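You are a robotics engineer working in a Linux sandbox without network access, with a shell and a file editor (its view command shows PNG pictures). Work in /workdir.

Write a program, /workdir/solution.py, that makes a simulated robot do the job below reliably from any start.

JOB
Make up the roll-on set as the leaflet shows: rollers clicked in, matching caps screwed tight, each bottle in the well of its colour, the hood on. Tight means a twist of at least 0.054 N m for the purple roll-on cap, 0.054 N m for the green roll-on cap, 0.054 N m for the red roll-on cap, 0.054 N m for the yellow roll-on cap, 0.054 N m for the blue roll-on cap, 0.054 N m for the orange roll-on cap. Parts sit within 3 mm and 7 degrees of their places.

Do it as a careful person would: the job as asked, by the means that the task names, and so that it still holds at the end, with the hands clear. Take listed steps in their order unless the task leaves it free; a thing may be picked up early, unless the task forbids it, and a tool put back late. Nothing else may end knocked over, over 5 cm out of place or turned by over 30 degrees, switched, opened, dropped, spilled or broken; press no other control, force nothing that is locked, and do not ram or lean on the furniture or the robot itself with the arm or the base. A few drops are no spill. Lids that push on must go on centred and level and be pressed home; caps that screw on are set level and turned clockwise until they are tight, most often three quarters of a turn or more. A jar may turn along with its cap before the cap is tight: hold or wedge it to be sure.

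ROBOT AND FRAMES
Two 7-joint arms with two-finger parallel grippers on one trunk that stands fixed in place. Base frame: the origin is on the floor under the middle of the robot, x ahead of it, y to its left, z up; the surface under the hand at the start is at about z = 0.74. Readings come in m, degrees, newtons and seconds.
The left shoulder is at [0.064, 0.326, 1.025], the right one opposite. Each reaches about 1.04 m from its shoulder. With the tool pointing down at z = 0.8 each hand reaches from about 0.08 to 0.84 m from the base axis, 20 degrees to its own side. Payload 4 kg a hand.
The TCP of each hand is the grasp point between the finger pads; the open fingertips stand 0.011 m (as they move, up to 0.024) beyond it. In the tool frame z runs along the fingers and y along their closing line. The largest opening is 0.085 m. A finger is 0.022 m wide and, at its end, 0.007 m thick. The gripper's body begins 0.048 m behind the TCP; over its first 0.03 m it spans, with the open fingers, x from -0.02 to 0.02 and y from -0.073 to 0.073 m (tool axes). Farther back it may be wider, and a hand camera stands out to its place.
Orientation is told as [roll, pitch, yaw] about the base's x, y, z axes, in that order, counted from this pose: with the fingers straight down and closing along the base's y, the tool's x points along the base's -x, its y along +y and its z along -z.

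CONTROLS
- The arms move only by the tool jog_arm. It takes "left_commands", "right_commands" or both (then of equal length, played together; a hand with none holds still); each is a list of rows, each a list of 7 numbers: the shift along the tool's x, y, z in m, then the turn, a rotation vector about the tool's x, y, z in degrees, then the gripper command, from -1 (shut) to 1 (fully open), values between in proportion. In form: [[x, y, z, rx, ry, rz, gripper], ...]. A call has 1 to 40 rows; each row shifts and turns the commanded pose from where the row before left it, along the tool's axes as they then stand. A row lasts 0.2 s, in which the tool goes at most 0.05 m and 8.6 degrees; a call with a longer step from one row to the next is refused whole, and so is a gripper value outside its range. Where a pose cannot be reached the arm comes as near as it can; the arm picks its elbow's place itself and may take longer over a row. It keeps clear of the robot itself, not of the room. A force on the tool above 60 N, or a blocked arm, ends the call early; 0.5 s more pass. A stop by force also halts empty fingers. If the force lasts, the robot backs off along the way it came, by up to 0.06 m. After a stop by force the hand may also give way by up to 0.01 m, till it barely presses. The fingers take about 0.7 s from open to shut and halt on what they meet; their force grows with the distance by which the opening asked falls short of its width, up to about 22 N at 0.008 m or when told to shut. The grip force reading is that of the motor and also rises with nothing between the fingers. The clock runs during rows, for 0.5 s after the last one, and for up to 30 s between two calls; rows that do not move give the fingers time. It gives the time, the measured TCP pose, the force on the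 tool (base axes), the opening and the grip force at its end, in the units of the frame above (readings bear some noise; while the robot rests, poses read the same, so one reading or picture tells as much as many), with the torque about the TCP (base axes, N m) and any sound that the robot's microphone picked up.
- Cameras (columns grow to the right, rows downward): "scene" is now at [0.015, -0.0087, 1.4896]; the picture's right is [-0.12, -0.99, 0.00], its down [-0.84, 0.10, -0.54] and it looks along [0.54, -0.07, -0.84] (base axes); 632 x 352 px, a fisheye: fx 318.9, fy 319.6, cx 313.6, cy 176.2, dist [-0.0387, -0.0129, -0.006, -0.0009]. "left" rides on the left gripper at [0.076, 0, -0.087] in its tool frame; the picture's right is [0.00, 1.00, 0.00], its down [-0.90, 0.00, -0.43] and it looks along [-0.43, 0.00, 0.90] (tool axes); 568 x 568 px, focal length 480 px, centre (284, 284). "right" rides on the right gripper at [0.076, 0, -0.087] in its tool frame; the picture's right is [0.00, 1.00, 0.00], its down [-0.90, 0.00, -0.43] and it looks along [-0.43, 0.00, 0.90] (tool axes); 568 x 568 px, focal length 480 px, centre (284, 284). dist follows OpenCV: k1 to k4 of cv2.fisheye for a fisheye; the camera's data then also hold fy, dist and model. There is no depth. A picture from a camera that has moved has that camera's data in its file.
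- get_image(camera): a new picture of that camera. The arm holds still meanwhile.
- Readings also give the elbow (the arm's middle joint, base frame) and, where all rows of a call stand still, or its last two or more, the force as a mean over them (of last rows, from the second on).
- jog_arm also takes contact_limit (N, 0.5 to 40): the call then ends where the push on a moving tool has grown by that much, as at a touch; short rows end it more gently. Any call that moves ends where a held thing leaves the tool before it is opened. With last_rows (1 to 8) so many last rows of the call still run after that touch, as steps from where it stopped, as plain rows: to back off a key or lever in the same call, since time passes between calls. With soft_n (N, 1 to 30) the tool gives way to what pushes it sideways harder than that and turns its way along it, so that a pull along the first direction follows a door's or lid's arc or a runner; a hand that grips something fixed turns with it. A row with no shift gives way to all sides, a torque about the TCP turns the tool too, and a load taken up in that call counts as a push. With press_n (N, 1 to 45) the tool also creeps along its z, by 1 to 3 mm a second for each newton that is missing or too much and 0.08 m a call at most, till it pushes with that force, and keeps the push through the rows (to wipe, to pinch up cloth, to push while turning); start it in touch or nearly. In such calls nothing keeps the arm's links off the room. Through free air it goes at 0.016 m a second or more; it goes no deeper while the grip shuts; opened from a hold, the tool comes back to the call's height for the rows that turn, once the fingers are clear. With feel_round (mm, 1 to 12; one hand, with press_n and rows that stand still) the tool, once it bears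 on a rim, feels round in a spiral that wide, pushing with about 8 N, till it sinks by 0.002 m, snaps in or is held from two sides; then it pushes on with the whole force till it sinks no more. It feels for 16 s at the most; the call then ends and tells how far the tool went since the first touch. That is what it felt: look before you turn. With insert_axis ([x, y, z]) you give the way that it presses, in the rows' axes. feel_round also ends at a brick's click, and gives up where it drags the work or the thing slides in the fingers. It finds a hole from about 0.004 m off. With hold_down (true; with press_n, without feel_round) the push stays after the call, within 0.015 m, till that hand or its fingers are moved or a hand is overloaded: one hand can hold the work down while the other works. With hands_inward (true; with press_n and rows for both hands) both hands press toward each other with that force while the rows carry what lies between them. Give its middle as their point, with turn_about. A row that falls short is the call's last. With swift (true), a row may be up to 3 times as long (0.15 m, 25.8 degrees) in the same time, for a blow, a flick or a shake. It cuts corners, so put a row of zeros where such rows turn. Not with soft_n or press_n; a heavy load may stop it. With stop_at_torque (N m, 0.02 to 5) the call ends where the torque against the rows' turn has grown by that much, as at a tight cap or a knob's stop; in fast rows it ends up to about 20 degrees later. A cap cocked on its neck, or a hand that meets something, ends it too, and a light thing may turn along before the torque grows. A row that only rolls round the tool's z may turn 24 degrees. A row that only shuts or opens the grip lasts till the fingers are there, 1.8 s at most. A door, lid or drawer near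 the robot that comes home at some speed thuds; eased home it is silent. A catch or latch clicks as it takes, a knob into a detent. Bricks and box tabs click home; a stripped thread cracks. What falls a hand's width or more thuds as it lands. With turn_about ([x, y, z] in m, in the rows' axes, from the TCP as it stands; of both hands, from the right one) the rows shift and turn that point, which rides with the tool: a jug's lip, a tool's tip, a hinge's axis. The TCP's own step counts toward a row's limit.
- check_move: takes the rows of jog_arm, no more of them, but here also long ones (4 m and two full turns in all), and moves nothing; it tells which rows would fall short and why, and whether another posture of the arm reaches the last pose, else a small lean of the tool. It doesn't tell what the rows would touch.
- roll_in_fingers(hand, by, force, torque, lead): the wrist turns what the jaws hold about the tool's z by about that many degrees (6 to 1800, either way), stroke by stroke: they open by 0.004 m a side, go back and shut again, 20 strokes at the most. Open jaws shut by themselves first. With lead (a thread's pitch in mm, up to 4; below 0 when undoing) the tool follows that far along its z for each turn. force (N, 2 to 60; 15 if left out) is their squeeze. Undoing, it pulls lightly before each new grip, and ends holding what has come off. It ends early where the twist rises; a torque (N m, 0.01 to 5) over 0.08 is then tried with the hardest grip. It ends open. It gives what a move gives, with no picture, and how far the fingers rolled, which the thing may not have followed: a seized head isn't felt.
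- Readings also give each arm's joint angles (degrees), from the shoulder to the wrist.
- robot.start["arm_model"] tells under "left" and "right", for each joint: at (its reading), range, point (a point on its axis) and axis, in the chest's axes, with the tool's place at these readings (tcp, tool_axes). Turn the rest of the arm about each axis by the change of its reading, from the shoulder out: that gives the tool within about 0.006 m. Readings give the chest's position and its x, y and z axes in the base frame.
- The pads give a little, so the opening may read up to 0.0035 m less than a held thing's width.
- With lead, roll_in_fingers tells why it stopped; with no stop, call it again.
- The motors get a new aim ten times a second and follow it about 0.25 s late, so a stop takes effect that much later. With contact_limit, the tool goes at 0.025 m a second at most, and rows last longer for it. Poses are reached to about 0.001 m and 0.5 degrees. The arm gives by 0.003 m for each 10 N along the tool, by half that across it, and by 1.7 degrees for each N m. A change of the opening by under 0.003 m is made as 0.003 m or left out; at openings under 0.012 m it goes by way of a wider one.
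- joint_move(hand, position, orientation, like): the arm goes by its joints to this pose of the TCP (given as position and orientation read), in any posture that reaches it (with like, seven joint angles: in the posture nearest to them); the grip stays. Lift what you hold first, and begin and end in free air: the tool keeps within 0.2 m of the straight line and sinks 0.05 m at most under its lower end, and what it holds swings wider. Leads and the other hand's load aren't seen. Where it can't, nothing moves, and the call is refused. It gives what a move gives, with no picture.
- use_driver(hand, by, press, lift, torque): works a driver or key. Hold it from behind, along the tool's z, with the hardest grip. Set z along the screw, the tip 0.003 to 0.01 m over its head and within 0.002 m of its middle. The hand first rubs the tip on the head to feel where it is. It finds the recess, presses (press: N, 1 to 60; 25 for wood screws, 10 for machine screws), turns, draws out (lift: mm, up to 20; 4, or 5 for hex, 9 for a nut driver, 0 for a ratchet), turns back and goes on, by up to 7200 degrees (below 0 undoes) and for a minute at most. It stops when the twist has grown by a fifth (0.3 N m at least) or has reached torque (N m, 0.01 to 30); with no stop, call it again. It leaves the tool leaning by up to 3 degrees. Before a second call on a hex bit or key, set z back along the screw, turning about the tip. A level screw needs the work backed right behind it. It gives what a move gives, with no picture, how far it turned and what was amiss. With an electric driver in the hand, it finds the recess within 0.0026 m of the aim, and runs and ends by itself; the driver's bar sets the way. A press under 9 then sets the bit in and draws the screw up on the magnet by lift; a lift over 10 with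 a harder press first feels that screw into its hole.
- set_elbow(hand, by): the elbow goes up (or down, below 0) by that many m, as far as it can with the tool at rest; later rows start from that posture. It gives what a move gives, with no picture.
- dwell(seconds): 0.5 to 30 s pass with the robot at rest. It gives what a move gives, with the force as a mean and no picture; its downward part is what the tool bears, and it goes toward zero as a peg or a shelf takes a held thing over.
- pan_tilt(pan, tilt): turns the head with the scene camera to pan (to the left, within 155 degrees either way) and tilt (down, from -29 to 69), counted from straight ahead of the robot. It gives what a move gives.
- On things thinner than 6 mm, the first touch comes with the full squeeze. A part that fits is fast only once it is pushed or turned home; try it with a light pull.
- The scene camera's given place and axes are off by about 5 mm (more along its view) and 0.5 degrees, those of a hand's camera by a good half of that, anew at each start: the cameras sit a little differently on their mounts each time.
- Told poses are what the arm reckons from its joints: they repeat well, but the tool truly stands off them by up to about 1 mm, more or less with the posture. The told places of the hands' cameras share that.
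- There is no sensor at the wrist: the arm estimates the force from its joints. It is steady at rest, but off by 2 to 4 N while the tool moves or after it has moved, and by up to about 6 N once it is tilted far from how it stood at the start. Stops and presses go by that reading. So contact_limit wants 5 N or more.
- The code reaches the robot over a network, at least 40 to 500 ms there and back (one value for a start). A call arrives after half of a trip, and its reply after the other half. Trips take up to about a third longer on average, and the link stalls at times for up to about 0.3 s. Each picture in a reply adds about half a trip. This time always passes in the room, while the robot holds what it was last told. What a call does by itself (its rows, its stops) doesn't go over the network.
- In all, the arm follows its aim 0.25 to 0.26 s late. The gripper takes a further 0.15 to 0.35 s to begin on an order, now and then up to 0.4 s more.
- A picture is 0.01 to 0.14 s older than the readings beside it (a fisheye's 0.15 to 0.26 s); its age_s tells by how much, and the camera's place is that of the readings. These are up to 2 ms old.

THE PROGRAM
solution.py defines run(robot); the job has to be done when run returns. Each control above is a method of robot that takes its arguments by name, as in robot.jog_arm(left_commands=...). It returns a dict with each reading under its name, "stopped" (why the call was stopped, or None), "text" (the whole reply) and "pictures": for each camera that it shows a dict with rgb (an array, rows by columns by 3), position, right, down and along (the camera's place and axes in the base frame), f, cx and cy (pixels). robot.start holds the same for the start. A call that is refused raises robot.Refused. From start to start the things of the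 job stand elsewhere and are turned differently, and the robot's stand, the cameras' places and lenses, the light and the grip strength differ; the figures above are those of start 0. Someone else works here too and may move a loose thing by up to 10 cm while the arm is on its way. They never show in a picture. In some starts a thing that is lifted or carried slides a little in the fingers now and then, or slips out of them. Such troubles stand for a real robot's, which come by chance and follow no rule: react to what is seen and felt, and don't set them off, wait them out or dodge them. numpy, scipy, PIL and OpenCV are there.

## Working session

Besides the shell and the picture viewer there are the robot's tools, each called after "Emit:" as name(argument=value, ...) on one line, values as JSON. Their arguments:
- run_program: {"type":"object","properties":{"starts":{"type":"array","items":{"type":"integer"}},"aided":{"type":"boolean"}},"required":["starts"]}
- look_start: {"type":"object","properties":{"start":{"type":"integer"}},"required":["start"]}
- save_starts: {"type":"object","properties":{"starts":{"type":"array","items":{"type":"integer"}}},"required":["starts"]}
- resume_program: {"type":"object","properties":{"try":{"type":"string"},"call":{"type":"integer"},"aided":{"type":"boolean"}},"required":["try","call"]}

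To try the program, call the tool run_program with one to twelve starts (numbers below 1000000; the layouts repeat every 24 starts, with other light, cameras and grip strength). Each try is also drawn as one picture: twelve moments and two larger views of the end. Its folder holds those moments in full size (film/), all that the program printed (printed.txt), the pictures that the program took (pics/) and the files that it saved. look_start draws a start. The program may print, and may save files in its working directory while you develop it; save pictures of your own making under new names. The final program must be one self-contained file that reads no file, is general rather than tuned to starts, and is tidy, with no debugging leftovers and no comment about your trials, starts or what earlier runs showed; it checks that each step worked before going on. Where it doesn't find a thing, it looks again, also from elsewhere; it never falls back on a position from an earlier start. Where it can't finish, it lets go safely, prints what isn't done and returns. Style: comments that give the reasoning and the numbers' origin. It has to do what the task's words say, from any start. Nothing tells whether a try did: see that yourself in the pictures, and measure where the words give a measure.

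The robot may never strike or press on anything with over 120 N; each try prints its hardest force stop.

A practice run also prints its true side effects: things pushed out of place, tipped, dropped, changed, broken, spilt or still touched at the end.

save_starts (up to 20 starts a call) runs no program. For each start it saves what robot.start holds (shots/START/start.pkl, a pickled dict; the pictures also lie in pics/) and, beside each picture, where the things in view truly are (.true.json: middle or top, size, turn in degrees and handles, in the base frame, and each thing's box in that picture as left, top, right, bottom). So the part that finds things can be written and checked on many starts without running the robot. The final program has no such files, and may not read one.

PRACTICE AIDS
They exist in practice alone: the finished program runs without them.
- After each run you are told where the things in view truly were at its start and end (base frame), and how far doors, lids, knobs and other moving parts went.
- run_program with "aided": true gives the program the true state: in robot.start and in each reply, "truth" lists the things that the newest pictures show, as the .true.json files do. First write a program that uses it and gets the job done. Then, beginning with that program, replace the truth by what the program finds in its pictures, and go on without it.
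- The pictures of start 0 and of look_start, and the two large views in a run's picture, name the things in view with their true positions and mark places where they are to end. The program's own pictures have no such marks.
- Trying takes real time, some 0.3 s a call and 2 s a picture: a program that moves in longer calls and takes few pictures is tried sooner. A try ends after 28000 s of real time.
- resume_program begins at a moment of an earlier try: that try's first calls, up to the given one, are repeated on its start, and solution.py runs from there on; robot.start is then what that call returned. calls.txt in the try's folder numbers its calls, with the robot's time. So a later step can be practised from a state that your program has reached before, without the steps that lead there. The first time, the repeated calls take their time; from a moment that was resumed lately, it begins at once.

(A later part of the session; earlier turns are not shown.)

```bash
cd /workdir; cat src/30_vision.py
```

```text
# ---------------------------------------------------------------- pictures

# Log green/red and log blue/red of each colour, less those of the table's wood.
HUES = {"purple": (-0.18, 0.72), "green": (0.83, 0.54), "red": (-0.89, -0.66), "yellow": (0.0, -1.06),
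        "blue": (0.6, 1.46), "orange": (-0.44, -1.06), "white": (0.14, 0.37)}


class Camera:
    """A hand camera: its lens, its place on the hand, and how it sees the table's wood."""

    def __init__(self, mount, picture):
        self.mount = mount
        self.focal = picture["f"]
        # The told centre counts from a pixel's corner, OpenCV from its middle.
        self.centre = np.array([picture["cx"], picture["cy"]]) - 0.5
        self.size = picture["rgb"].shape[:2]
        self.wood = None

    def project(self, tool, points):
        seen = (tool @ self.mount).inverse().apply(points)
        return seen[..., :2] / np.maximum(seen[..., 2:], 0.01) * self.focal + self.centre

    def covered(self, tool, solids, rim):
        """The pixels that convex solids cover, and a rim around them."""
        mask = np.zeros(self.size, np.uint8)
        for points in solids:
            pixels = np.clip(self.project(tool, points), -5000, 5000)
            cv2.fillConvexPoly(mask, cv2.convexHull(np.round(pixels).astype(np.int32)), 1)
        return cv2.dilate(mask, np.ones((2 * rim + 1, 2 * rim + 1), np.uint8)) > 0

    def blind(self, opening, load=None):
        """The pixels behind the fingers and what they hold. The rim of 10 covers an uncalibrated mount."""
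        solids = [lattice(*box, 1.0) for box in finger_boxes(opening)]
        return self.covered(Pose([0, 0, 0]), solids + ([] if load is None else [load]), 10)


def sample(image, pixels):
    """The image's values at the pixels; NaN outside it."""
    flat = pixels.reshape(-1, 2).astype(np.float32)
    count = len(flat)
    flat = np.resize(flat, (count // 1000 + 1, 1000, 2)) if count else np.zeros((1, 1, 2), np.float32)
    values = cv2.remap(image, flat[..., 0], flat[..., 1], cv2.INTER_LINEAR,
                       borderMode=cv2.BORDER_CONSTANT, borderValue=(np.nan,) * 4)
    return values.reshape(-1, *image.shape[2:])[:count].reshape(pixels.shape[:-1] + image.shape[2:])


def ramp(values, zero, one):
    return np.clip((values - zero) / (one - zero), 0, 1)


def mean_of(values, axis=None, empty=np.nan):
    """The mean of the values that are not NaN."""
    count = np.isfinite(values).sum(axis)
    return np.where(count > 0, np.nansum(values, axis) / np.maximum(count, 1), empty)


class View:
    """A picture as logarithms of brightness, green/red and blue/red, each less that of the table's wood.
    That takes out the light's strength and colour, and a shadow changes the first of them alone."""

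    def __init__(self, rgb, camera, tool, opening, load=None):
        self.camera, self.tool = camera, tool
        smooth = cv2.GaussianBlur(rgb.astype(np.float32), (0, 0), 0.8) + 6
        log = np.log(smooth)
        self.tone = np.dstack([np.log(smooth.mean(2)), log[..., 1] - log[..., 0], log[..., 2] - log[..., 0]])
        self.tone[camera.blind(opening, load)] = np.nan
        self.cues = {}

    @property
    def eye(self):
        return (self.tool @ self.camera.mount).p

    def project(self, points):
        return self.camera.project(self.tool, points)

    def cue(self, name):
        if name not in self.cues:
            self.cues[name] = self.work_out(name).astype(np.float32)
        return self.cues[name]

    def at(self, name, points):
        return sample(self.cue(name), self.project(points))

    def work_out(self, name):
        """An image that is about 1 on things of one kind, 0 on wood and NaN where nothing can be told."""
        bright, green, blue = np.moveaxis(self.tone - self.camera.wood, 2, 0)
        if name == "bare":
            return ramp(np.hypot(green * 2, blue), 0.24, 0.2) * ramp(bright, -1.3, -1.2)
        if name == "black":
            return ramp(np.hypot(green - HUES["white"][0], blue - HUES["white"][1]), 0.2, 0.15) * ramp(bright, -0.15, -0.2)
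        # The hood's top greys the wood by about 0.3; paper is at 0.41 or more.
        tint = cv2.GaussianBlur(blue + green, (0, 0), 1.0)
        if name == "tint":
            return np.clip(tint / 0.3, -0.2, 1.0)
        if name == "glazed":
            return ramp(tint, 0.1, 0.22) * ramp(tint, 0.42, 0.36)
        if name in HUES:
            hue = np.array(HUES[name])
            along = (green * hue[0] + blue * hue[1]) / (hue @ hue)
            aside = (green * hue[1] - blue * hue[0]) / np.linalg.norm(hue)
            like = np.clip(along, 0, 1) * np.exp(-(aside / (0.06 + 0.17 * np.hypot(green, blue))) ** 2)
            # White lies on the way from wood to blue, and differs from the black holders by brightness.
            return like * ramp(along, 2.2, 1.6) * ramp(bright, -0.5, -0.2) if name == "white" else like
        # Brightness is counted from the lighter wood nearby, since the arms cast wide, soft shadows.
        small = cv2.resize(np.nan_to_num(np.minimum(bright, 0.3)), None, fx=0.125, fy=0.125)
        around = cv2.GaussianBlur(ndimage.percentile_filter(small, 65, 21), (0, 0), 4)
        dark = cv2.resize(around, bright.shape[::-1]) - bright
        if name == "dark":
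            return dark
        if name == "solid":
            return np.maximum(ramp(np.hypot(green * 2, blue), 0.12, 0.42), ramp(dark, 0.2, 0.7))
        if name == "dark wood":
            return ramp(dark, 0.0, 0.6) * ramp(np.hypot(green * 2, blue), 0.48, 0.36)
        raise KeyError(name)


def learn_wood(views):
    """The middle of the work area is mostly bare wood in any layout."""
    patch = lattice((0.36, 0.72), (-0.45, 0.3), (TABLE, TABLE), 0.006)
    for camera in {view.camera for view in views}:
        tones = np.vstack([sample(v.tone, v.project(patch)) for v in views if v.camera is camera])
        camera.wood = np.nanmedian(tones, 0)


# ---------------------------------------------------------------- outlines

# Each shape is a list of convex solids in the thing's own axes.
SHAPES = {
    "bottle": [lathe((0, 9.3), (1, 10), (48.5, 10), (51, 8.6), (52.5, 6.7)), lathe((52, 6.5), (62, 6.5))],
    "roller": [lathe((0, 6.65), (8, 6.65), (9.5, 5.2)), lathe((-7, 3.6), (-6, 4.4), (0, 4.4))],
    "cap": [lathe((0, 9.8), (24.3, 9.8), (25, 9.1))],
    "block": [ring(WELL_RADIUS, BLOCK[2]) + [x, 0, 0] for x in WELL_STEPS],
    "plinth": [box_points((PLINTH[0] - 0.001, PLINTH[1] - 0.0007, PLINTH[2] - 0.0005))],
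    "hood": [box_points((HOOD[0], HOOD[1], 0.0)) + UP * HOOD[2]],
}
WELL = [ring(WELL_RADIUS, WELL_DEPTH)]
NECK = [lathe((47.5, 10), (48.5, 10), (51, 8.6), (52.5, 6.7)), SHAPES["bottle"][1]]
CUES = {"bottle": "solid", "roller": "white", "block": "dark", "plinth": "dark", "hood": "tint"}


def outline(view, shape, pose):
    """Points on the shape's outline (own axes), every 3 pixels, and the outward normals in the picture."""
    hulls = []
    for solid in shape:
        pixels = view.project(pose.apply(solid)).astype(np.float32)
        order = cv2.convexHull(pixels, returnPoints=False, clockwise=False)[:, 0]
        hulls.append((pixels[order], solid[order]))
    points, normals = [], []
    for pixels, corners in hulls:
        sides = np.roll(pixels, -1, 0) - pixels
        lengths = np.linalg.norm(sides, axis=1) + 1e-9
        starts = np.r_[0, np.cumsum(lengths)]
        ticks = np.arange(0, starts[-1], max(3, starts[-1] / 400))
        side = np.searchsorted(starts, ticks, "right") - 1
        share = ((ticks - starts[side]) / lengths[side])[:, None]
        normal = np.c_[sides[side, 1], -sides[side, 0]] / lengths[side, None]
        outside = pixels[side] + share * sides[side] + normal
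        keep = np.ones(len(ticks), bool)
        for other, _ in hulls:
            if other is not pixels:
                edge = np.roll(other, -1, 0) - other
                facing = np.c_[edge[:, 1], -edge[:, 0]] / (np.linalg.norm(edge, axis=1)[:, None] + 1e-9)
                keep &= (outside @ facing.T - (other * facing).sum(1)).max(1) > 1
        points.append((corners[side] + share * (np.roll(corners, -1, 0) - corners)[side])[keep])
        normals.append(normal[keep])
    return np.vstack(points), np.vstack(normals)


def uncovered(view, cue, things):
    """The cue, less what the things cover. The hood covers nothing."""
    solids = [thing.pose.apply(thing.points()) for thing in things if thing.kind != "hood"]
    return np.where(view.camera.covered(view.tool, solids, 3), np.float32(np.nan), view.cue(cue))


class Sighting:
    """One shape, sought by one cue in several views. What other things cover is left out."""

    def __init__(self, views, shape, cue, others=()):
        self.shape = shape
        corners = np.vstack(shape)
        self.middle = (corners.min(0) + corners.max(0)) / 2
        self.long_axis = np.ptp(corners, axis=0).argmax()
        self.layers = [(view, uncovered(view, cue, others)) for view in views]

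    def profiles(self, pose, offsets):
        """The cue across the outline, at these offsets (pixels, outward)."""
        for view, image in self.layers:
            points, normals = outline(view, self.shape, pose)
            pixels = view.project(pose.apply(points))
            yield view, points, normals, pixels, sample(image, pixels[:, None] + normals[:, None] * offsets[:, None])

    def contrast(self, pose):
        """How much stronger the cue is just inside the outline than just outside.
        It counts for less where few points are seen, or where only a part of the shape's length fits."""
        found = np.vstack([np.zeros((0, 2))] + [
            np.c_[points[:, self.long_axis], values[:, 0] - values[:, 1]]
            for _, points, _, _, values in self.profiles(pose, np.array([-2.5, 2.5]))])
        along, steps = found[np.isfinite(found[:, 1])].T
        if not len(steps):
            return 0.0
        sixth = np.digitize(along, np.linspace(along.min(), along.max(), 7)[1:-1])
        means = ndimage.mean(steps, sixth, np.unique(sixth))
        return float((means.mean() - means.std() / 2) * len(steps) / (len(steps) + 10))

    def moved(self, pose, shift, spin):
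        pivot, R = pose.apply(self.middle), turn("z", spin)
        return Pose(pivot + shift + R @ (pose.p - pivot), R @ pose.R)

    def settle(self, pose, shift, spin):
        """The best of all poses within a level shift and a spin. The root keeps a few strong edges from winning."""
        spans = np.diag([shift, shift, spin])
        trials = lattice((-1, 1), (-1, 1), (-1, 1), 0.17)
        offsets = np.arange(-40, 40.1, 0.5)
        votes = -1e-6 * abs(trials).sum(1)
        for view, points, normals, pixels, values in self.profiles(pose, offsets):
            fall = np.sqrt(np.fmax(0, -ndimage.gaussian_filter1d(values, 2.4, axis=1, order=1, truncate=2)))
            motion = [((view.project(self.moved(pose, [x, y, 0], a).apply(points)) - pixels) * normals).sum(1)
                      for x, y, a in spans]
            index = np.clip(np.rint((trials @ motion - offsets[0]) * 2), 0, len(offsets) - 1).astype(int)
            votes += fall[np.arange(len(points)), index].sum(1)
        x, y, a = trials[votes.argmax()] @ spans
        return self.moved(pose, [x, y, 0], a)

    def edges(self, pose, reach):
        """For each outline point, the steepest fall of the cue within reach (pixels)."""
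        offsets = np.arange(-reach - 1.5, reach + 1.51, 0.25)
        found = []
        for view, points, normals, pixels, values in self.profiles(pose, offsets):
            seen = np.isfinite(values).all(1)
            if seen.sum() >= 8:
                fall = -ndimage.gaussian_filter1d(values[seen], 3, axis=1, order=1, mode="nearest")[:, 6:-6]
                # A view's points share their errors, so together they count as 50 at the most.
                weight = ramp(fall.max(1), 0, max(np.percentile(fall.max(1), 70), 1e-6)) * min(1, 50 / seen.sum())
                targets = pixels[seen] + normals[seen] * offsets[6:-6][fall.argmax(1)][:, None]
                found.append((view, points[seen], normals[seen], targets, weight))
        return found

    def solve(self, place, spread, reaches):
        """The parameters, all zero at first, for which place() puts the outline on the edges.
        Spread is how far each may be off. One more parameter takes up the edge's shift by blur."""
        spread = np.r_[spread, 0.5]
        x = np.zeros(len(spread))
        for reach in reaches:
            edges = self.edges(place((x * spread)[:-1]), reach)
            if not edges:
                break

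            def misfit(trial):
                pose = place((trial * spread)[:-1])
                return trial[-1] * spread[-1] + np.concatenate([
                    ((view.project(pose.apply(points)) - targets) * normals).sum(1)
                    for view, points, normals, targets, _ in edges])

            errors = misfit(x)
            slopes = np.array([misfit(x + 0.01 * way) - errors for way in np.eye(len(x))]) / 0.01
            step = np.zeros(len(x))
            for _ in range(6):
                weights = np.concatenate([edge[4] for edge in edges]) / (1 + ((errors + step @ slopes) * 3 / reach) ** 2)
                step = -np.linalg.solve(slopes * weights @ slopes.T + np.eye(len(x)), slopes * weights @ errors + x)
            x += step
        return (x * spread)[:-1]

    def refine(self, pose, shift=0.006, spin=3.0, rise=0.0):
        """The pose, shifted and turned on the table to fit; its height may change by about rise."""
        pose = self.settle(pose, shift, spin)
        x = self.solve(lambda x: self.moved(pose, x[:3], x[3]), [0.003, 0.003, rise, spin], (4, 3, 2, 2))
        return self.moved(pose, x[:3], x[3])


def calibrate(camera, views, block):
    """Corrects the camera's place on the hand, which is told about 3 mm and 0.3 degrees wrong,
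    so that views from all sides agree on the block's wells. Gives the block's pose."""
    sighting = Sighting(views, SHAPES["block"], "dark")
    told = camera.mount

    def place(x):
        camera.mount = told @ Pose(x[3:6], Rotation.from_rotvec(x[6:], degrees=True).as_matrix())
        return sighting.moved(block, [x[0], x[1], 0], x[2])

    return place(sighting.solve(place, [0.005, 0.005, 2.0, 0.002, 0.002, 0.004, 0.2, 0.2, 0.1], (16, 10, 6, 3, 2, 2)))


# ---------------------------------------------------------------- finding things

class Map:
    """A grid over a part of the table, on which the views are laid together."""

    def __init__(self, area, cell):
        self.cell = cell
        self.xs, self.ys = (np.arange(low, high, cell) for low, high in area)
        self.points = np.stack(np.meshgrid(self.xs, self.ys, [0.0], indexing="ij"), -1)[:, :, 0]

    def lay(self, view, image, height):
        """The view's image as it falls on a level plane at this height."""
        seen, camera = (view.tool @ view.camera.mount).inverse(), view.camera
        lens = np.array([[camera.focal, 0, camera.centre[0]], [0, camera.focal, camera.centre[1]], UP])
        plane = np.c_[seen.R[:, 1] * self.cell, seen.R[:, 0] * self.cell, seen.apply(self.points[0, 0] + UP * height)]
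        return cv2.warpPerspective(image, lens @ plane, (len(self.ys), len(self.xs)),
                                   flags=cv2.INTER_LINEAR | cv2.WARP_INVERSE_MAP, borderValue=np.nan)

    def layers(self, views, cue, height, others=()):
        return np.array([self.lay(view, uncovered(view, cue, others), height) for view in views])

    def offsets(self, radius):
        ticks = np.arange(-round(radius / self.cell), round(radius / self.cell) + 1) * self.cell
        return np.meshgrid(ticks, ticks, indexing="ij")

    @staticmethod
    def stand_out(image, inner, outer):
        """The mean under one template less that under another, where enough of both is seen."""
        means = []
        for template in (inner, outer):
            kernel = template.astype(np.float32) / template.sum()
            seen = cv2.filter2D(np.isfinite(image).astype(np.float32), -1, kernel, borderType=cv2.BORDER_CONSTANT)
            total = cv2.filter2D(np.nan_to_num(image).astype(np.float32), -1, kernel, borderType=cv2.BORDER_CONSTANT)
            means.append(np.where(seen > (0.6 if template is inner else 0.25), total / np.maximum(seen, 0.1), np.nan))
        return means[0] - means[1]

    def peaks(self, score, apart, least, count):
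        score = np.nan_to_num(score)
        tops = np.argwhere((score == ndimage.maximum_filter(score, round(2 * apart / self.cell))) & (score > least))
        return sorted(map(tuple, tops), key=lambda cell: -score[cell])[:count]

    def spots(self, views, cue, height, radius, gap, others):
        """Places where the cue fills a disc but not the ring at the gap's distance around it."""
        away = np.hypot(*self.offsets(gap + 0.004))
        disc, rim = away <= radius, (away >= gap) & (away <= gap + 0.004)
        score = self.stand_out(mean_of(self.layers(views, cue, height, others), 0), disc, rim)
        return [self.points[cell] for cell in self.peaks(score, 0.012, 0.15, 30)]


def facing(views, point, count=3):
    """The views that show a point, the nearest first."""
    seen = [view for view in views if np.isfinite(sample(view.tone, view.project(point + ring(0.012, 0, 6)))).all()]
    return sorted(seen, key=lambda view: np.linalg.norm(view.eye - point))[:count]


def find_box(views, kind, others):
    """Matches for the plinth, the block or the hood, each with its score."""
    length, width, height = BOXES[kind]
    grid = Map(AREA, VOXEL)
    cue = {"plinth": "dark wood", "block": "dark", "hood": "glazed"}[kind]
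    image = mean_of(grid.layers(views, cue, TABLE + height, others), 0)
    table = table_cells(views)
    image[~table] = np.nan
    dx, dy = grid.offsets(length / 2 + 0.02)
    yaws, scores = np.arange(-180, 0, 3.0), []
    for yaw in yaws:
        c, s, _ = level_way(yaw)
        u, v = abs(dx * c + dy * s) - length / 2, abs(dy * c - dx * s) - width / 2
        inner = (u < 0) & (v < 0)
        rim = (u < 0.012) & (v < 0.012) & ~inner
        if kind == "plinth":
            # Its edge alone is still seen when the block is in it.
            inner &= (u > -0.01) | (v > -0.01)
        if kind == "block":
            to_well = np.hypot(abs(u[..., None] + length / 2 - WELL_STEPS[3:]).min(-1), v + width / 2)
            score = grid.stand_out(image, to_well < WELL_RADIUS - 0.002, inner & (to_well > WELL_RADIUS + 0.001))
        else:
            score = grid.stand_out(image, inner, rim) + grid.stand_out(image, inner & (u > -0.02), rim & (v < 0))
        scores.append(np.nan_to_num(score) * table)
    scores = np.array(scores)
    found = []
    for cell in grid.peaks(scores.max(0), 0.02, 0.3, 4):
        sighting = Sighting(facing(views, grid.points[cell] + UP * (TABLE + height), 4), SHAPES[kind], CUES[kind], others)
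        pose = standing(*grid.points[cell][:2], TABLE, yaws[scores[(slice(None),) + cell].argmax()])
        pose = sighting.refine(sighting.settle(pose, 0.01, 4.0), 0.004, 1.5)
        found.append((Thing(kind, pose), (sighting.contrast(pose) + scores.max(0)[cell]) / 2))
    return found


def resting_poses(kind, point):
    """The ways in which a round part can rest on the table with its middle over a point."""
    radius, low, high = ROUND[kind]
    middle = (low + high) / 2
    poses = [lying(*(point - level_way(h) * middle)[:2], TABLE + radius, h) for h in range(0, 360, 20)]
    return poses + [standing(*point[:2], TABLE - low), Pose([*point[:2], TABLE + high], turn("x", 180))]


def label_colour(views, bottle):
    """The colour of a bottle's two coloured bands, and how fully the views show it there."""
    votes, total = np.zeros(len(COLOURS)), 1.0
    normals = ring(1.0, 0, 24) @ bottle.pose.R.T
    for view, height in itertools.product(views, (0.008, 0.011, 0.014, 0.038, 0.041, 0.044)):
        points = bottle.pose.apply(ring(ROUND["bottle"][0], height, 24))
        sight = view.eye - points
        frontal = np.maximum(0, (sight * normals).sum(1) / np.linalg.norm(sight, axis=1) - 0.2)
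        shown = np.array([view.at(colour, points) for colour in COLOURS])
        votes += np.nansum(shown * frontal, 1)
        total += frontal[np.isfinite(shown[0])].sum()
    return COLOURS[votes.argmax()], votes.max() / total


def read_block(views, block):
    """Turns the block's pose so that its labels are on its -y side, and gives each colour's well along its x."""
    poses = [block.pose, block.pose @ Pose([0, 0, 0], turn("z", 180))]
    votes = np.zeros((2, len(COLOURS), len(WELL_STEPS)))
    label = lattice((-0.007, 0.007), (-BLOCK[1] / 2, -BLOCK[1] / 2), (0.017, 0.023), 0.003)
    for (side, pose), view in itertools.product(enumerate(poses), views):
        sight = view.eye - pose.apply(label[0])
        frontal = max(0, -sight @ pose.R[:, 1] / np.linalg.norm(sight) - 0.15)
        points = pose.apply(label + np.outer(WELL_STEPS, [1, 0, 0])[:, None])
        votes[side] += [mean_of(view.at(colour, points), 1, 0.0) * frontal for colour in COLOURS]
    side = votes.max(2).min(1).argmax()
    wells = votes[side].argmax(1)
    if len(set(wells)) < len(COLOURS) or votes[side].max(1).min() < 0.03:
        raise Trouble("the block's labels cannot be read")
    block.pose = poses[side]
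    return dict(zip(COLOURS, WELL_STEPS[wells]))


def open_end_lead(views, cap):
    """Above zero if the cap's pose has its ends right. An open end is 0.5 to 1.1 darker
    in its middle than on its rim, a closed one 0.3 at the most."""
    lead = 0.0
    for view, (height, outward) in itertools.product(views, ((0.0, -1), (ROUND["cap"][2], 1))):
        sight = view.eye - cap.pose.apply(UP * height)
        frontal = outward * sight @ cap.pose.R[:, 2] / np.linalg.norm(sight) - 0.25
        middle, rim = (view.at("dark", cap.pose.apply(ring(radius, height))).mean() for radius in (0.0035, 0.0086))
        if frontal > 0 and np.isfinite(middle - rim):
            lead -= outward * frontal * np.clip(middle - rim - 0.4, -0.3, 0.3) / np.linalg.norm(sight)
    return lead


def turned_over(thing):
    """The thing's pose with its two ends exchanged."""
    return thing.pose @ Pose(UP * sum(ROUND[thing.kind][1:]), turn("x", 180))


def sight_of(views, thing, others):
    cue = thing.colour if thing.kind == "cap" else CUES[thing.kind]
    return Sighting(views, SHAPES[thing.kind], cue, [other for other in others if other is not thing])


def rest_on_table(views, thing, others):
    """Tries every way in which a round part can rest about where it is; gives the best one's contrast."""
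    sighting = sight_of(views, thing, others)
    for _ in range(2):
        poses = resting_poses(thing.kind, thing.middle)
        poses = sorted(poses[:-2], key=sighting.contrast)[-3:] + [max(poses[-2:], key=sighting.contrast)]
        poses = [sighting.settle(pose, 0.005, 12.0) for pose in poses]
        # From above, a short part on its end looks much like one on its side, which is far more likely.
        odds = [1, 1, 1, 1 if thing.kind == "bottle" else 0.8]
        thing.pose = poses[np.argmax([sighting.contrast(pose) * odd for pose, odd in zip(poses, odds)])]
        if sighting.contrast(thing.pose) < 0.12:
            return 0.0
    thing.pose = sighting.refine(thing.pose, 0.002, 12.0)
    if thing.kind == "cap" and open_end_lead(views, thing) < 0:
        thing.pose = turned_over(thing)
    return sighting.contrast(thing.pose)


def find_round(views, kind, colour, others, count):
    """Matches for a bottle, a roller or one colour's cap, each with its score."""
    grid = Map(AREA, 0.002)
    radius, low, high = ROUND[kind]
    small = [other for other in others if other.kind in ROUND]
    searches = [(radius, radius * 0.75, (high - low) * 0.6, count + 4)]
    if kind == "bottle":
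        searches.append((0.05, 0.007, 0.018, count + 8))
    found = []
    for height, disc, gap, most in searches:
        spots = grid.spots(views, colour if kind == "cap" else CUES[kind], TABLE + height, disc, gap, small)
        spots = [spot + UP * (TABLE + radius) for spot in spots]
        for spot in [spot for spot in spots if all(other.distance(spot[None])[0] > 0.002 for other in others)][:most]:
            thing = Thing(kind, Pose(spot), colour)
            near = facing(views, spot, 4)
            score = rest_on_table(near, thing, others)
            if score > 0:
                # Parts of the set lie free, unlike glints on the other kits and drawings on the leaflets.
                around = ring(0.022, TABLE) + [*thing.middle[:2], 0]
                bare = [sample(uncovered(view, "bare", others + [thing]), view.project(around)) for view in near]
                score *= 0.4 + 0.6 * mean_of(np.array(bare), empty=0.0)
                if kind == "bottle":
                    thing.colour, shown = label_colour(facing(views, thing.middle, 9), thing)
                    score *= ramp(shown, 0.03, 0.15)
                found.append((thing, score))
    return found


def table_cells(views):
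    """Which cells of the room's map lie on the table: its bare wood, and all that is behind that."""
    grid = Map(AREA, VOXEL)
    bare = ndimage.binary_opening(mean_of(grid.layers(views, "bare", TABLE), 0, 0.0) > 0.6, iterations=2)
    labels, _ = ndimage.label(bare)
    cells = np.argwhere(labels == np.bincount(labels[bare]).argmax())[:, ::-1]
    table = np.zeros(bare.shape, np.uint8)
    cv2.fillConvexPoly(table, cv2.convexHull(np.r_[cells, cells + [0, len(grid.xs)]].astype(np.int32)), 1)
    return table > 0


def foreign_heights(views, things):
    """How high anything but the set's parts may stand on each cell: a ray that ends on bare wood met nothing."""
    grid = Map(AREA, VOXEL)
    parts = [thing.pose.apply(thing.points()) for thing in things]
    free = [np.where(view.camera.covered(view.tool, parts, 6), np.float32(1), view.cue("bare")) for view in views]
    free = [cv2.erode(np.nan_to_num(image), np.ones((5, 5), np.uint8)) for image in free]
    filled = ndimage.binary_erosion(table_cells(views), iterations=2, border_value=1)
    levels = []
    for height in np.arange(0.5, 30) * VOXEL:
        for view, image in zip(views, free):
            filled = filled & ~(grid.lay(view, image, TABLE + height) > 0.5)
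        levels.append(filled)
    seen = ndimage.binary_erosion(np.isfinite(grid.layers(views, "bare", TABLE)).any(0), iterations=2)
    heights = np.sum(levels, 0) * VOXEL * seen
    # Rays pass a wide, flat thing too steeply to show that it is flat. The black roller holder is one.
    black = ndimage.binary_opening(mean_of(grid.layers(views, "black", TABLE + 0.014), 0, 0.0) > 0.6, iterations=2)
    holder = ndimage.binary_dilation(ndimage.binary_fill_holes(black), iterations=3)
    heights[holder] = np.minimum(heights[holder], 0.015)
    # What reaches the map's far edge is a leaflet: 0.27 m high, leaning back from its foot by 20 degrees.
    # Gaps are closed where it shows drawings of wood, and where the hood hides its foot.
    paper = ndimage.grey_opening(levels[0] & ~holder, (3, 15), mode="nearest")
    labels, _ = ndimage.label(ndimage.grey_closing(paper, (11, 1), mode="nearest"))
    leaflets = np.isin(labels, labels[-1]) & (labels > 0)
    leaflets = ndimage.grey_closing(leaflets, (1, round(0.3 / VOXEL)), mode="nearest")
    depth = np.cumsum(np.maximum.accumulate(leaflets, 0), 0) * VOXEL
    return np.where(depth > 0, np.minimum(0.01 + depth / math.tan(math.radians(20)), 0.27), heights)
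```

```bash
cd /workdir; cat src/50_plan.py tools/dev.py tools/off.py; cat /tmp/t3.py; cat /tmp/t1.py
```

```text
# ---------------------------------------------------------------- grips

# For each kind: its width between the pads, the opening that goes round it, and two heights along its
# own z: the fingertips stay above the first, so that the part can go in, and the pads hold the second.
GRIPS = {"block": (BLOCK[1], 0.054, 0.014, 0.022), "bottle": (0.020, 0.030, 0.028, 0.038),
         "roller": (0.0133, 0.024, 0.0005, 0.004), "cap": (0.0196, 0.030, 0.003, 0.0125),
         "hood": (2 * KNOB_RADIUS, 0.032, HOOD[2] + 0.003, HOOD[2] + 0.013)}
# The arm stands off its told height by up to 1 mm.
TABLE_GAP = 0.0015


def grip_pose(thing, turned, tilt, roll):
    """The tool's pose for a grip, or None if the pads would hold too little.
    Turned is counted from the axis of a lying part and from the length of the block."""
    width, opening, lowest, held = GRIPS[thing.kind]
    heading = turned + (heading_of(thing.pose.R[:, 2]) if thing.lies else thing.pose.yaw if thing.kind in BOXES else 0)
    axes, way, tip = tool_axes(heading, tilt, roll), level_way(heading), tip_length(width)
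    centre = thing.pose.apply(UP * held)
    if thing.pose.R[2, 2] > 0.5:
        floor = thing.pose.p[2] + lowest
    else:
        floor = thing.pose.apply(thing.points())[:, 2].min() + TABLE_GAP
    side = opening / 2 + 0.007
    corner = (lattice((-0.011, 0.011), (-side, side), (tip, tip), 1.0) @ axes[2]).min()
    tcp = centre - axes[:, 2] * (centre[2] + corner - floor) / axes[2, 2]
    # The stretch of a level line through the held place that the pads cover.
    along = np.arange(-0.04, 0.04, 0.0005)
    line = (centre + np.outer(along, way) - tcp) @ axes
    covered = along[(abs(line[:, 0]) <= 0.011) & (line[:, 2] < tip - 0.001)]
    if len(covered) < 12:
        return None
    tcp = tcp - way * covered.mean()
    if thing.lies:
        tcp = tcp + thing.pose.R[:, 2] * max(0, lowest - held + np.ptp(covered) / 2)
    return Pose(tcp, axes)


def grip_choices(thing):
    """(turned, tilt, roll) and how little each is liked. A lying part is best taken leaning toward its top:
    when it is set upright, the hand then points a little down and clears the table."""
    if thing.lies:
        for turned, lean, roll in itertools.product((0, 180), (-40, -30, -20, -12, -5, 0, 10, 20, 30), (0, 5, -5, 9, -9)):
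            yield (turned, lean if turned == 0 else -lean, roll), ((lean + 12) / 12) ** 2 + (roll / 3) ** 2
    elif thing.kind == "block":
        for turned, tilt in itertools.product((0, 180), range(-40, 41, 10)):
            yield (turned, tilt, 0), (tilt / 15) ** 2
    else:
        for turned, tilt in itertools.product(range(0, 360, 15), range(0, 61, 10)):
            yield (turned, tilt, 0), (tilt / 15) ** 2


def as_held(thing, tool):
    """The thing's pose in the tool's frame. A round part is spun so that its y is the closing line."""
    grasp = tool.inverse() @ thing.pose
    return grasp @ Pose([0, 0, 0], turn("z", heading_of(grasp.R[1]) - 90)) if thing.kind in ROUND else grasp


def pose_cost(arm, pose, opening, skip, backs=(0.0,)):
    """How awkward and how tight a pose is, also when drawn back along the fingers; infinite if it cannot be."""
    joints = arm.chain.posture(pose)
    if joints is None:
        return math.inf
    hand = hand_points(opening)
    heights = pose.apply(hand)[:, 2] - TABLE
    if heights.min() < 0 or heights[hand[:, 2] < -0.045].min() < 0.012:
        return math.inf
    room = arm.room.clearance(np.vstack([pose.apply(hand - UP * back) for back in backs]), skip)
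    if room < 0.0005:
        return math.inf
    stretched = max(0, arm.chain.stretch(pose) - arm.chain.reach + 0.02)
    return arm.chain.strain(joints) / 2 + (max(0, 0.008 - room) / 0.002) ** 2 + (stretched / 0.007) ** 2


class Plan:
    """Which arm takes a thing with which grip, and the pose in which it is to end."""

    def __init__(self, arm, grip, goal):
        self.arm, self.grip, self.goal = arm, grip, goal


def plan_move(arms, thing, goals, skip=(), shake=0.0):
    """The best way to take a thing and bring it to one of the goals, or None.
    Shake adds chance to the costs, so that a step which has failed is not done in the same way again."""
    opening = GRIPS[thing.kind][1]
    chance = np.random.default_rng(round(shake * 100))
    picks = []
    for (grip, dislike), arm in itertools.product(grip_choices(thing), arms):
        tool = grip_pose(thing, *grip)
        if tool is not None:
            cost = dislike + pose_cost(arm, tool, opening, [thing], (0.0, 0.025, 0.06)) + shake * chance.random()
            picks.append((cost, arm, grip, as_held(thing, tool)))
    spins = [Pose([0, 0, 0], turn("z", a)) for a in (range(0, 360, 10) if thing.kind in ROUND else [0])]
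    goals = [goal @ spin for goal in goals for spin in spins]
    best, least, endings = None, math.inf, {}
    for cost, arm, grip, grasp in sorted(picks, key=lambda pick: pick[0]):
        if cost >= least:
            break
        key = (arm, *np.round(grasp.R, 3).ravel())
        if key not in endings:
            tools = [goal @ grasp.inverse() for goal in goals]
            endings[key] = [pose_cost(arm, tool, opening, [thing, *skip]) + (tool.R[2, 1] / 0.15) ** 2
                            + shake * chance.random() for tool in tools]
        if cost + min(endings[key], default=math.inf) < least:
            best, least = Plan(arm, grip, goals[np.argmin(endings[key])]), cost + min(endings[key])
    return best


def level_pose(arm, point, tilt, short, opening, skip):
    """The best pose for a level hand whose TCP stops short of a point, and its cost."""
    poses = [Pose(point - level_way(heading) * short, tool_axes(heading, tilt)) for heading in range(-90, 91, 5)]
    costs = [pose_cost(arm, pose, opening, skip) for pose in poses]
    return poses[np.argmin(costs)], min(costs)




# ======================= development wrapper (never part of the final file)
import pickle as _pk, time as _tm, traceback as _tb
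_run = run
class _Rec:
    def __init__(s, robot):
        s._r = robot; s.Refused = robot.Refused; s.start = robot.start; s.n = 0; s.log = open('log.pkl', 'wb'); s.truth = {}
        _pk.dump(('start', {}, robot.start), s.log)
    def __getattr__(s, name):
        def f(**k):
            s.n += 1
            try: r = getattr(s._r, name)(**k)
            except s.Refused as e:
                _pk.dump((name, k, str(e)), s.log); raise
            _pk.dump((name, k, r), s.log); s.log.flush()
            if r.get('stopped') or 'heard' in r['text']: print('   [%d %s t=%s] %s %s' % (s.n, name, r.get('t'), (r.get('stopped') or '')[:110], [l for l in r['text'].split('\n') if 'heard' in l]))
            return r
        return f
def run(robot):
    global REC
    REC = _Rec(robot)
    try: _run(REC)
    except Exception: print(_tb.format_exc())
import pickle,glob,sys,time,os
for _f in sorted(glob.glob('/workdir/src/*.py')): exec(compile(open(_f).read(),_f,'exec'))
np.set_printoptions(precision=4,suppress=True,linewidth=190)
def readlog(d):
    out=[]
    with open(f'/workdir/runs/{d}/log.pkl','rb') as f:
        while True:
            try: out.append(pickle.load(f))
            except (EOFError,pickle.UnpicklingError): return out
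class FakeRobot:
    class Refused(Exception): pass
    def __init__(s,start): s.start=start
def truth_list(r):
    T=(r.get('truth') if isinstance(r,dict) else None) or []
    return T['things'] if isinstance(T,dict) else T
def load(d):
    L=readlog(d); link=Link(FakeRobot(L[0][2])); room=Room(); arms={n:Arm(link,room,n) for n in ('left','right')}
    views=[]; truth={}
    for i,(name,k,r) in enumerate(L):
        if isinstance(r,str): continue
        if 'left_position' in r: link.readings=r
        for t in truth_list(r): truth[(t['name'],)+(tuple(t['centre']) if 'insert' in t['name'] else ())]=t
        if name=='get_image' and k['camera']!='scene':
            a=arms[k['camera']]; v=View(r['pictures'][a.name]['rgb'],a.camera,a.pose,a.width); v.arm=a.name; v.rgb=r["pictures"][a.name]["rgb"]; v.n=i; v.truth=truth_list(r); v.width=a.width; views.append(v)
    return views,list(truth.values()),arms
def sheet(ims,cols,name='/tmp/m.png',scale=1.0):
    ims=[cv2.resize(i,None,fx=scale,fy=scale,interpolation=cv2.INTER_AREA if scale<1 else cv2.INTER_CUBIC) for i in ims]
    ims=[np.dstack([i]*3) if i.ndim==2 else i for i in ims]
    ims+=[0*ims[0]]*(-len(ims)%cols)
    cv2.imwrite(name,np.vstack([np.hstack(ims[i:i+cols]) for i in range(0,len(ims),cols)]).astype(np.uint8)[:,:,::-1])
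def tagged(d):
    V,T,A=load(d); learn_wood(V[:14]); tags={}
    for l in open(f'/workdir/runs/{d}/printed.txt'):
        w=l.split()
        if w and w[0]=='VIEW': tags[int(w[1])]=' '.join(w[2:-4])
    for v in V: v.tag=tags.get(v.n,'survey')
    return V,T,A
def tpose(T,key):
    t=[t for t in T if key in t['name']][0]; return standing(t['centre'][0],t['centre'][1],TABLE,t['yaw'])
def draw(v,shape,pose,im=None,col=(255,0,255)):
    im=v.rgb.copy() if im is None else im
    pts,_=outline(v,shape,pose)
    for u in np.round(v.project(pose.apply(pts))).astype(int)[::2]:
        if 0<=u[0]<568 and 0<=u[1]<568: im[u[1],u[0]]=col
    return im
def calibrated(d):
    V,T,A=tagged(d)
    for n,a in A.items():
        t=tpose(T,'block'); calibrate(a.camera,[v for v in V if v.tag=='block' and v.arm==n]+facing([v for v in V[:14] if v.arm==n],t.p,2),t)
    return V,T,A
exec(open('/workdir/tools/off.py').read())
for d in sys.argv[1:]:
    t0=time.time(); V,T,A=tagged(d); S=V[:14]; arms=list(A.values()); room=arms[0].room; things=room.things
    things+=[Thing(k,tpose(T,k)) for k in BOXES]
    for col in COLOURS: things.append(max(find_round(S,'cap',col,things,1),key=lambda f:f[1])[0])
    for col in COLOURS: things.append(Thing('bottle',tpose([t for t in T if 'bottle' in t['name']],col),col))
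    things+=[t for t,c in sorted(find_round(S,'roller',None,things,6),key=lambda f:-f[1])[:6]]
    room.set_heights(foreign_heights(S,things)); pl=room.one('plinth'); b=room.one('block')
    def show(th,p):
        return '%s:%s'%(str(th)[:8],'NONE(%.2f,%.2f,h%.0f)'%(*th.middle[:2],heading_of(th.pose.R[:,2])) if p is None else '%s%s>%.0f'%(p.arm.name[0],list(p.grip),heading_of((p.goal@as_held(th,grip_pose(th,*p.grip)).inverse()).R@[1,0,1])))
    g=pl.pose+UP*0.007; print(d,show(b,plan_move(arms,b,[g],[pl]))); b.pose=g; print('  ',end='')
    for th,s in zip(room.all('bottle'),WELL_STEPS):
        g=Pose(b.pose.apply(np.array([s,0,0.01]))); print(show(th,plan_move(arms,th,[g])),end=' '); th.pose=g
    for kind,h in (('roller',0.062),('cap',0.0575)):
        print('\n  ',end='')
        for th,bo in zip(room.all(kind),room.all('bottle')):
            g=bo.pose+UP*h; print(show(th,plan_move(arms,th,[g],[bo]+[t for t in room.all('roller') if np.linalg.norm(t.pose.p-g.p)<0.01])),end=' '); th.pose=g
    print('\n   hold',[[('%.0f'%heading_of(p.R[:,2]),round(float(c),1)) for p,c in (level_pose(a,bo.pose.p+UP*0.037,82,0.012,0.028,[bo,room.one('cap',bo.colour),b]+room.all('roller')) for a in arms)] for bo in room.all('bottle')[::5]])
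    h=room.one('hood'); print('  ',show(h,plan_move(arms,h,[pl.pose+UP*0.014,(pl.pose+UP*0.014)@standing(0,0,0,180)])),'%.0fs'%(time.time()-t0))
exec(open('/workdir/tools/off.py').read())
def near(T,key,th):
    c=[t for t in T if all(k in t['name'] for k in key.split())]; p=th.middle
    if not c: return '?'
    t=min(c,key=lambda t:np.linalg.norm(np.array(t['centre'][:2])-p[:2])); e=1000*np.linalg.norm(np.array(t['centre'][:2])-p[:2])
    return '%.1f'%e+('' if e>9 or th.kind!='cap' else 'h%.0f'%wrap(heading_of(th.pose.R[:,2])-t['yaw']))+('L' if th.lies else '') if e<9 else 'X(%.2f,%.2f)'%tuple(p[:2])
for d in sys.argv[1:]:
    t0=time.time(); V,T,A=calibrated(d); S=V[:14]; print(d); things=[Thing(k,tpose(T,k)) for k in BOXES]
    srt=lambda F:sorted(F,key=lambda f:-f[1])
    print('   caps',end=' ')
    for col in COLOURS:
        F=srt(find_round(S,'cap',col,things,1)); print(' '.join('%s/%.2f'%(near(T,col+' roll-on cap',t),c) for t,c in F[:2] if c>0.15),end=' | '); things.append(F[0][0])
    F=srt(find_round(S,'bottle',None,things,6))
    print('%.0fs'%(time.time()-t0),'\n   bottles',' '.join('%s%s/%s'%(t.colour[0],near(T,t.colour+' bottle',t),t.dbg) for i,(t,c) in enumerate(F[:14]) if all(np.linalg.norm(t.middle-u.middle)>0.01 for u,_ in F[:i])),'%.0fs'%(time.time()-t0))
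    for col in COLOURS: things+=[t for t,c in F if t.colour==col][:1]
    F=srt(find_round(S,'roller',None,things,6))
    print('   rollers',' '.join('%s/%.2f'%(near(T,'insert',t),c) for t,c in F[:8]),'%.0fs'%(time.time()-t0))
```

```bash
cd /workdir; cat tools/collect.py; cat tools/base.py | head -90; ls runs; ls runs/016_start0; cat runs/016_start0/printed.txt | head -50
```

```text
def survey(arms):
    views=[]
    for a in arms.values():
        ys=[0.36,0.22,0.08] if a.side>0 else [-0.46,-0.32,-0.18,-0.04]
        for x,y in [(0.46,y) for y in ys]+[(0.66,y) for y in ys[::-1]]:
            R=tool_axes(0,25.5 if x<0.5 else 36); a.travel(Pose(np.array([x,y,TABLE+0.38])-R@a.camera.mount.p,R)); views.append(a.look())
        a.park()
    return views
def run(robot):
    link=Link(robot); room=Room(); arms={n:Arm(link,room,n) for n in ('left','right')}
    for a in arms.values(): a.park()
    V=survey(arms); learn_wood(V)
    T={}
    with open('log.pkl','rb') as f:
        while True:
            try: n,k,r=_pk.load(f)
            except EOFError: break
            tr=r.get('truth') or []
            for t in (tr['things'] if isinstance(tr,dict) else tr): T[(t['name'],)+(tuple(t['centre']) if 'insert' in t['name'] else ())]=t
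    for t in T.values():
        n=t['name']; c=np.array(t['centre'])
        for k,key in (('plinth','plinth'),('block','well block'),('hood','hood')):
            if key in n: room.things.append(Thing(k,standing(c[0],c[1],TABLE,t['yaw'])))
        if 'roll-on bottle' in n: room.things.append(Thing('bottle',standing(c[0],c[1],TABLE),n.split()[0]))
        if 'roll-on cap' in n: room.things.append(Thing('cap',standing(c[0],c[1],TABLE),n.split()[0])); room.things[-1].t=t
        if 'insert' in n: room.things.append(Thing('roller',standing(c[0],c[1],TABLE+0.007))); room.things[-1].t=t
    room.set_heights(foreign_heights(V,room.things))
    def go(a,target,options,tag):
        for h,t,d in options:
            p=a.viewpoint(target,h,t,d)
            if a.can_hover(p):
                try: a.travel(p)
                except Trouble as e: print(tag,e); continue
                a.look(); print('VIEW',REC.n,tag,a.name,round(h),t,d); return
        print('none',tag,a.name)
    for a in arms.values():
        b=room.one('block')
        for q in range(4):
            go(a,b.pose.p+UP*0.03,[(b.pose.yaw+90*q+dh,t,0.21) for dh in (0,20,-20) for t in (0,12,25,38,50)],'block')
        for kind in ('plinth','hood'):
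            th=room.one(kind)
            if (th.pose.p[1]>0)==(a.side>0):
                top=th.pose.p+UP*BOXES[kind][2]
                for dx in (0,-0.06):
                    go(a,top+[dx,0,0],[(0,t,0.25) for t in (25,32,40,48,55)],kind)
                for h in (90,-90): go(a,top,[(h+dh,t,0.25) for dh in (0,-h/4,-h/2) for t in (25,35,15,45,5)],kind)
        for th in room.all('cap')+room.all('roller')[:3]:
            if (th.pose.p[1]>0)==(a.side>0):
                c=np.array(th.t['centre'])
                for h in (0,180)[:2 if th.kind=='cap' else 1]:
                    go(a,c,[(h+dh,t,0.18) for dh in (0,) for t in (0,12,25,38)] if 0 else [(th.t['yaw']+90+h,t,0.18) for t in (0,-10,10,-20,50,60)],str(th))
        a.park()
import numpy as np, cv2, math, pickle
from scipy.spatial.transform import Rotation as Rot
R0=np.diag([-1.,1,-1])
def rpy(r,p,y): return Rot.from_euler('xyz',[r,p,y],degrees=True).as_matrix()@R0
def torpy(R): return Rot.from_matrix(R@R0.T).as_euler('xyz',degrees=True)
class B:
    def __init__(s,robot):
        s.r=robot; s.last=robot.start; s.g={'left':1.,'right':1.}; s.n=0
    def pose(s,h): return np.array(s.last[h+'_position']),rpy(*s.last[h+'_orientation'])
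    def call(s,name,**k):
        r=getattr(s.r,name)(**k)
        if 'left_position' in r: s.last=r
        return r
    def rows(s,h,p,R,g=None,step=0.04,ang=7.5):
        p0,Rs=s.pose(h); p=np.array(p,float)
        if g is None: g=s.g[h]
        s.g[h]=g
        rv=Rot.from_matrix(Rs.T@R).as_rotvec()
        n=max(1,int(np.ceil(max(np.linalg.norm(p-p0)/step,np.degrees(np.linalg.norm(rv))/ang))))
        out=[]
        for i in range(n):
            Ri=Rs@Rot.from_rotvec(rv*i/n).as_matrix()
            out.append([*map(float,Ri.T@(p-p0)/n),*map(float,np.degrees(rv/n)),float(g)])
        return out
    def move(s,h,p,R=None,g=None,step=0.04,ang=7.5,**k):
        if R is None: R=s.pose(h)[1]
        rows=s.rows(h,p,R,g,step,ang)
        for i in range(0,len(rows),40):
            r=s.call('jog_arm',**{h+'_commands':rows[i:i+40]},**k)
            if r['stopped']: break
        pp,RR=s.pose(h)
        print('move',h,np.round(p,4),'err mm',np.round((pp-p)*1000,1),'ang',round(np.degrees(Rot.from_matrix(RR.T@R).magnitude()),2),'F',r[h+'_wrist_force'],'w',r[h+'_width'],r['stopped'],list(r.get('pictures',{})),'t',r['t'])
        return r
    def grip(s,h,w):
        g=float(np.clip(w/0.085*2-1,-1,1)); s.g[h]=g
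        r=s.call('jog_arm',**{h+'_commands':[[0,0,0,0,0,0,g]]})
        print('grip',h,w,r[h+'_width'],r[h+'_grasp_force'],r['stopped'])
        return r
    def pic(s,c,name=None):
        r=s.r.get_image(camera=c); p=r['pictures'][c]
        if name:
            cv2.imwrite(name+'.png',p['rgb'][:,:,::-1]); pickle.dump((p,{k:v for k,v in (r if 'left_position' in r else s.last).items() if k!='pictures'},r.get('truth')),open(name+'.pkl','wb'))
        return p
def Rz(d): return Rot.from_euler('z',d,degrees=True).as_matrix()
def Ry(d): return Rot.from_euler('y',d,degrees=True).as_matrix()
def Rx(d): return Rot.from_euler('x',d,degrees=True).as_matrix()
def extra(r):
    L=r['text'].split('\n'); i=[k for k,l in enumerate(L) if l.startswith('head pan')]
    return ' | '.join(L[i[0]+1:]) if i else r['text']
class C(B):
    def __init__(s,robot):
        B.__init__(s,robot); s.cmd={h:s.pose(h) for h in ('left','right')}
        s.g={h:(float(np.clip(s.last[h+'_width']/0.085*2-1,-1,1)) if s.last[h+'_grasp_force']<5 else -1.) for h in ('left','right')}
    def show(s,h,tag,r):
        print(tag,h,r[h+'_position'],r[h+'_orientation'],'F',r[h+'_wrist_force'],'M',r[h+'_moment'],'w',r[h+'_width'],r[h+'_grasp_force'],'t',r['t'],extra(r))
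    def go(s,h,p,R=None,step=0.04,ang=7.5,tail=0,quiet=False,**k):
        p0,Rs=s.cmd[h]; p=np.array(p,float)
        if R is None: R=Rs
        rv=Rot.from_matrix(Rs.T@R).as_rotvec()
        n=max(1,int(np.ceil(max(np.linalg.norm(p-p0)/step,np.degrees(np.linalg.norm(rv))/ang))))
        rows=[[*map(float,(Rs@Rot.from_rotvec(rv*i/n).as_matrix()).T@(p-p0)/n),*map(float,np.degrees(rv/n)),s.g[h]] for i in range(n)]+[[0,0,0,0,0,0,s.g[h]]]*tail
        for i in range(0,len(rows),40):
            r=s.call('jog_arm',**{h+'_commands':rows[i:i+40]},**k)
            if r['stopped']: break
        s.cmd[h]=(p,R); pp,RR=s.pose(h)
        if r['stopped'] or np.linalg.norm(pp-p)>0.004: s.cmd[h]=(pp,RR)
        if not quiet: s.show(h,'go err %s %s'%(np.round((pp-p)*1000,1),np.round(Rot.from_matrix(RR@R.T).as_rotvec(degrees=True),1)),r)
        return r
    def fine(s,h,p,R,dz=0.004,n=3):
        p=np.array(p,float)
        s.go(h,p+[0,0,dz*n],R,tail=1,quiet=True)
        for i in range(n-1,-1,-1):
            pp,RR=s.pose(h); pc,Rc=s.cmd[h]
            s.go(h,pc+(p+[0,0,dz*i]-pp),R@RR.T@Rc,tail=1,quiet=True)
            pp,RR=s.pose(h); print('  fine',np.round((pp-p-[0,0,dz*i])*1000,1),np.round(Rot.from_matrix(RR@R.T).as_rotvec(degrees=True),1))
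    def rel(s,h,d,**k): return s.go(h,s.cmd[h][0]+d,**k)
    def still(s,h,n,**k):
        r=s.call('jog_arm',**{h+'_commands':[[0,0,0,0,0,0,s.g[h]]]*n},**k); s.cmd[h]=s.pose(h); s.show(h,'still',r); return r
    def jm(s,h,p,R,like=None):
        r=s.call('joint_move',hand=h,position=[float(x) for x in p],orientation=[float(x) for x in torpy(R)],**({'like':like} if like else {}))
        s.cmd[h]=(np.array(p,float),R); s.show(h,'jm',r); print('   q',r[h+'_joint angles']); return r
002_start1
003_start0
004_start0
005_start0
006_start0
007_start0
008_start0
009_start0
010_start0
011_start0
012_start0
013_start0
014_start0
015_start0
015_start1
015_start10
015_start11
015_start2
015_start3
015_start4
015_start5
015_start6
015_start7
015_start8
015_start9
016_start0
016_start1
016_start11
016_start3
016_start6
016_start7
016_start9
calls.txt
film
film.png
log.pkl
pics
printed.txt
solution.py
VIEW 62 block left 92 0 0.21
VIEW 65 block left 182 0 0.21
VIEW 68 block left 272 0 0.21
VIEW 71 block left 362 0 0.21
VIEW 74 plinth left 0 25 0.25
VIEW 77 plinth left 0 25 0.25
VIEW 80 plinth left 90 15 0.25
VIEW 83 plinth left -90 25 0.25
VIEW 86 hood left 0 25 0.25
VIEW 89 hood left 0 25 0.25
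VIEW 92 hood left 45 45 0.25
VIEW 96 hood left -90 35 0.25
none green cap left
none green cap left
VIEW 99 red cap left 46 0 0.18
VIEW 102 red cap left 226 0 0.18
VIEW 105 orange cap left 139 0 0.18
VIEW 108 orange cap left 319 0 0.18
VIEW 113 block right 92 0 0.21
VIEW 116 block right 182 0 0.21
VIEW 119 block right 272 0 0.21
VIEW 122 block right 362 0 0.21
VIEW 125 purple cap right 246 0 0.18
VIEW 128 purple cap right 426 0 0.18
VIEW 131 yellow cap right 217 0 0.18
VIEW 135 yellow cap right 397 0 0.18
VIEW 138 blue cap right 44 0 0.18
VIEW 141 blue cap right 224 0 0.18
none roller right
none roller right
VIEW 144 roller right 119 0 0.18
```

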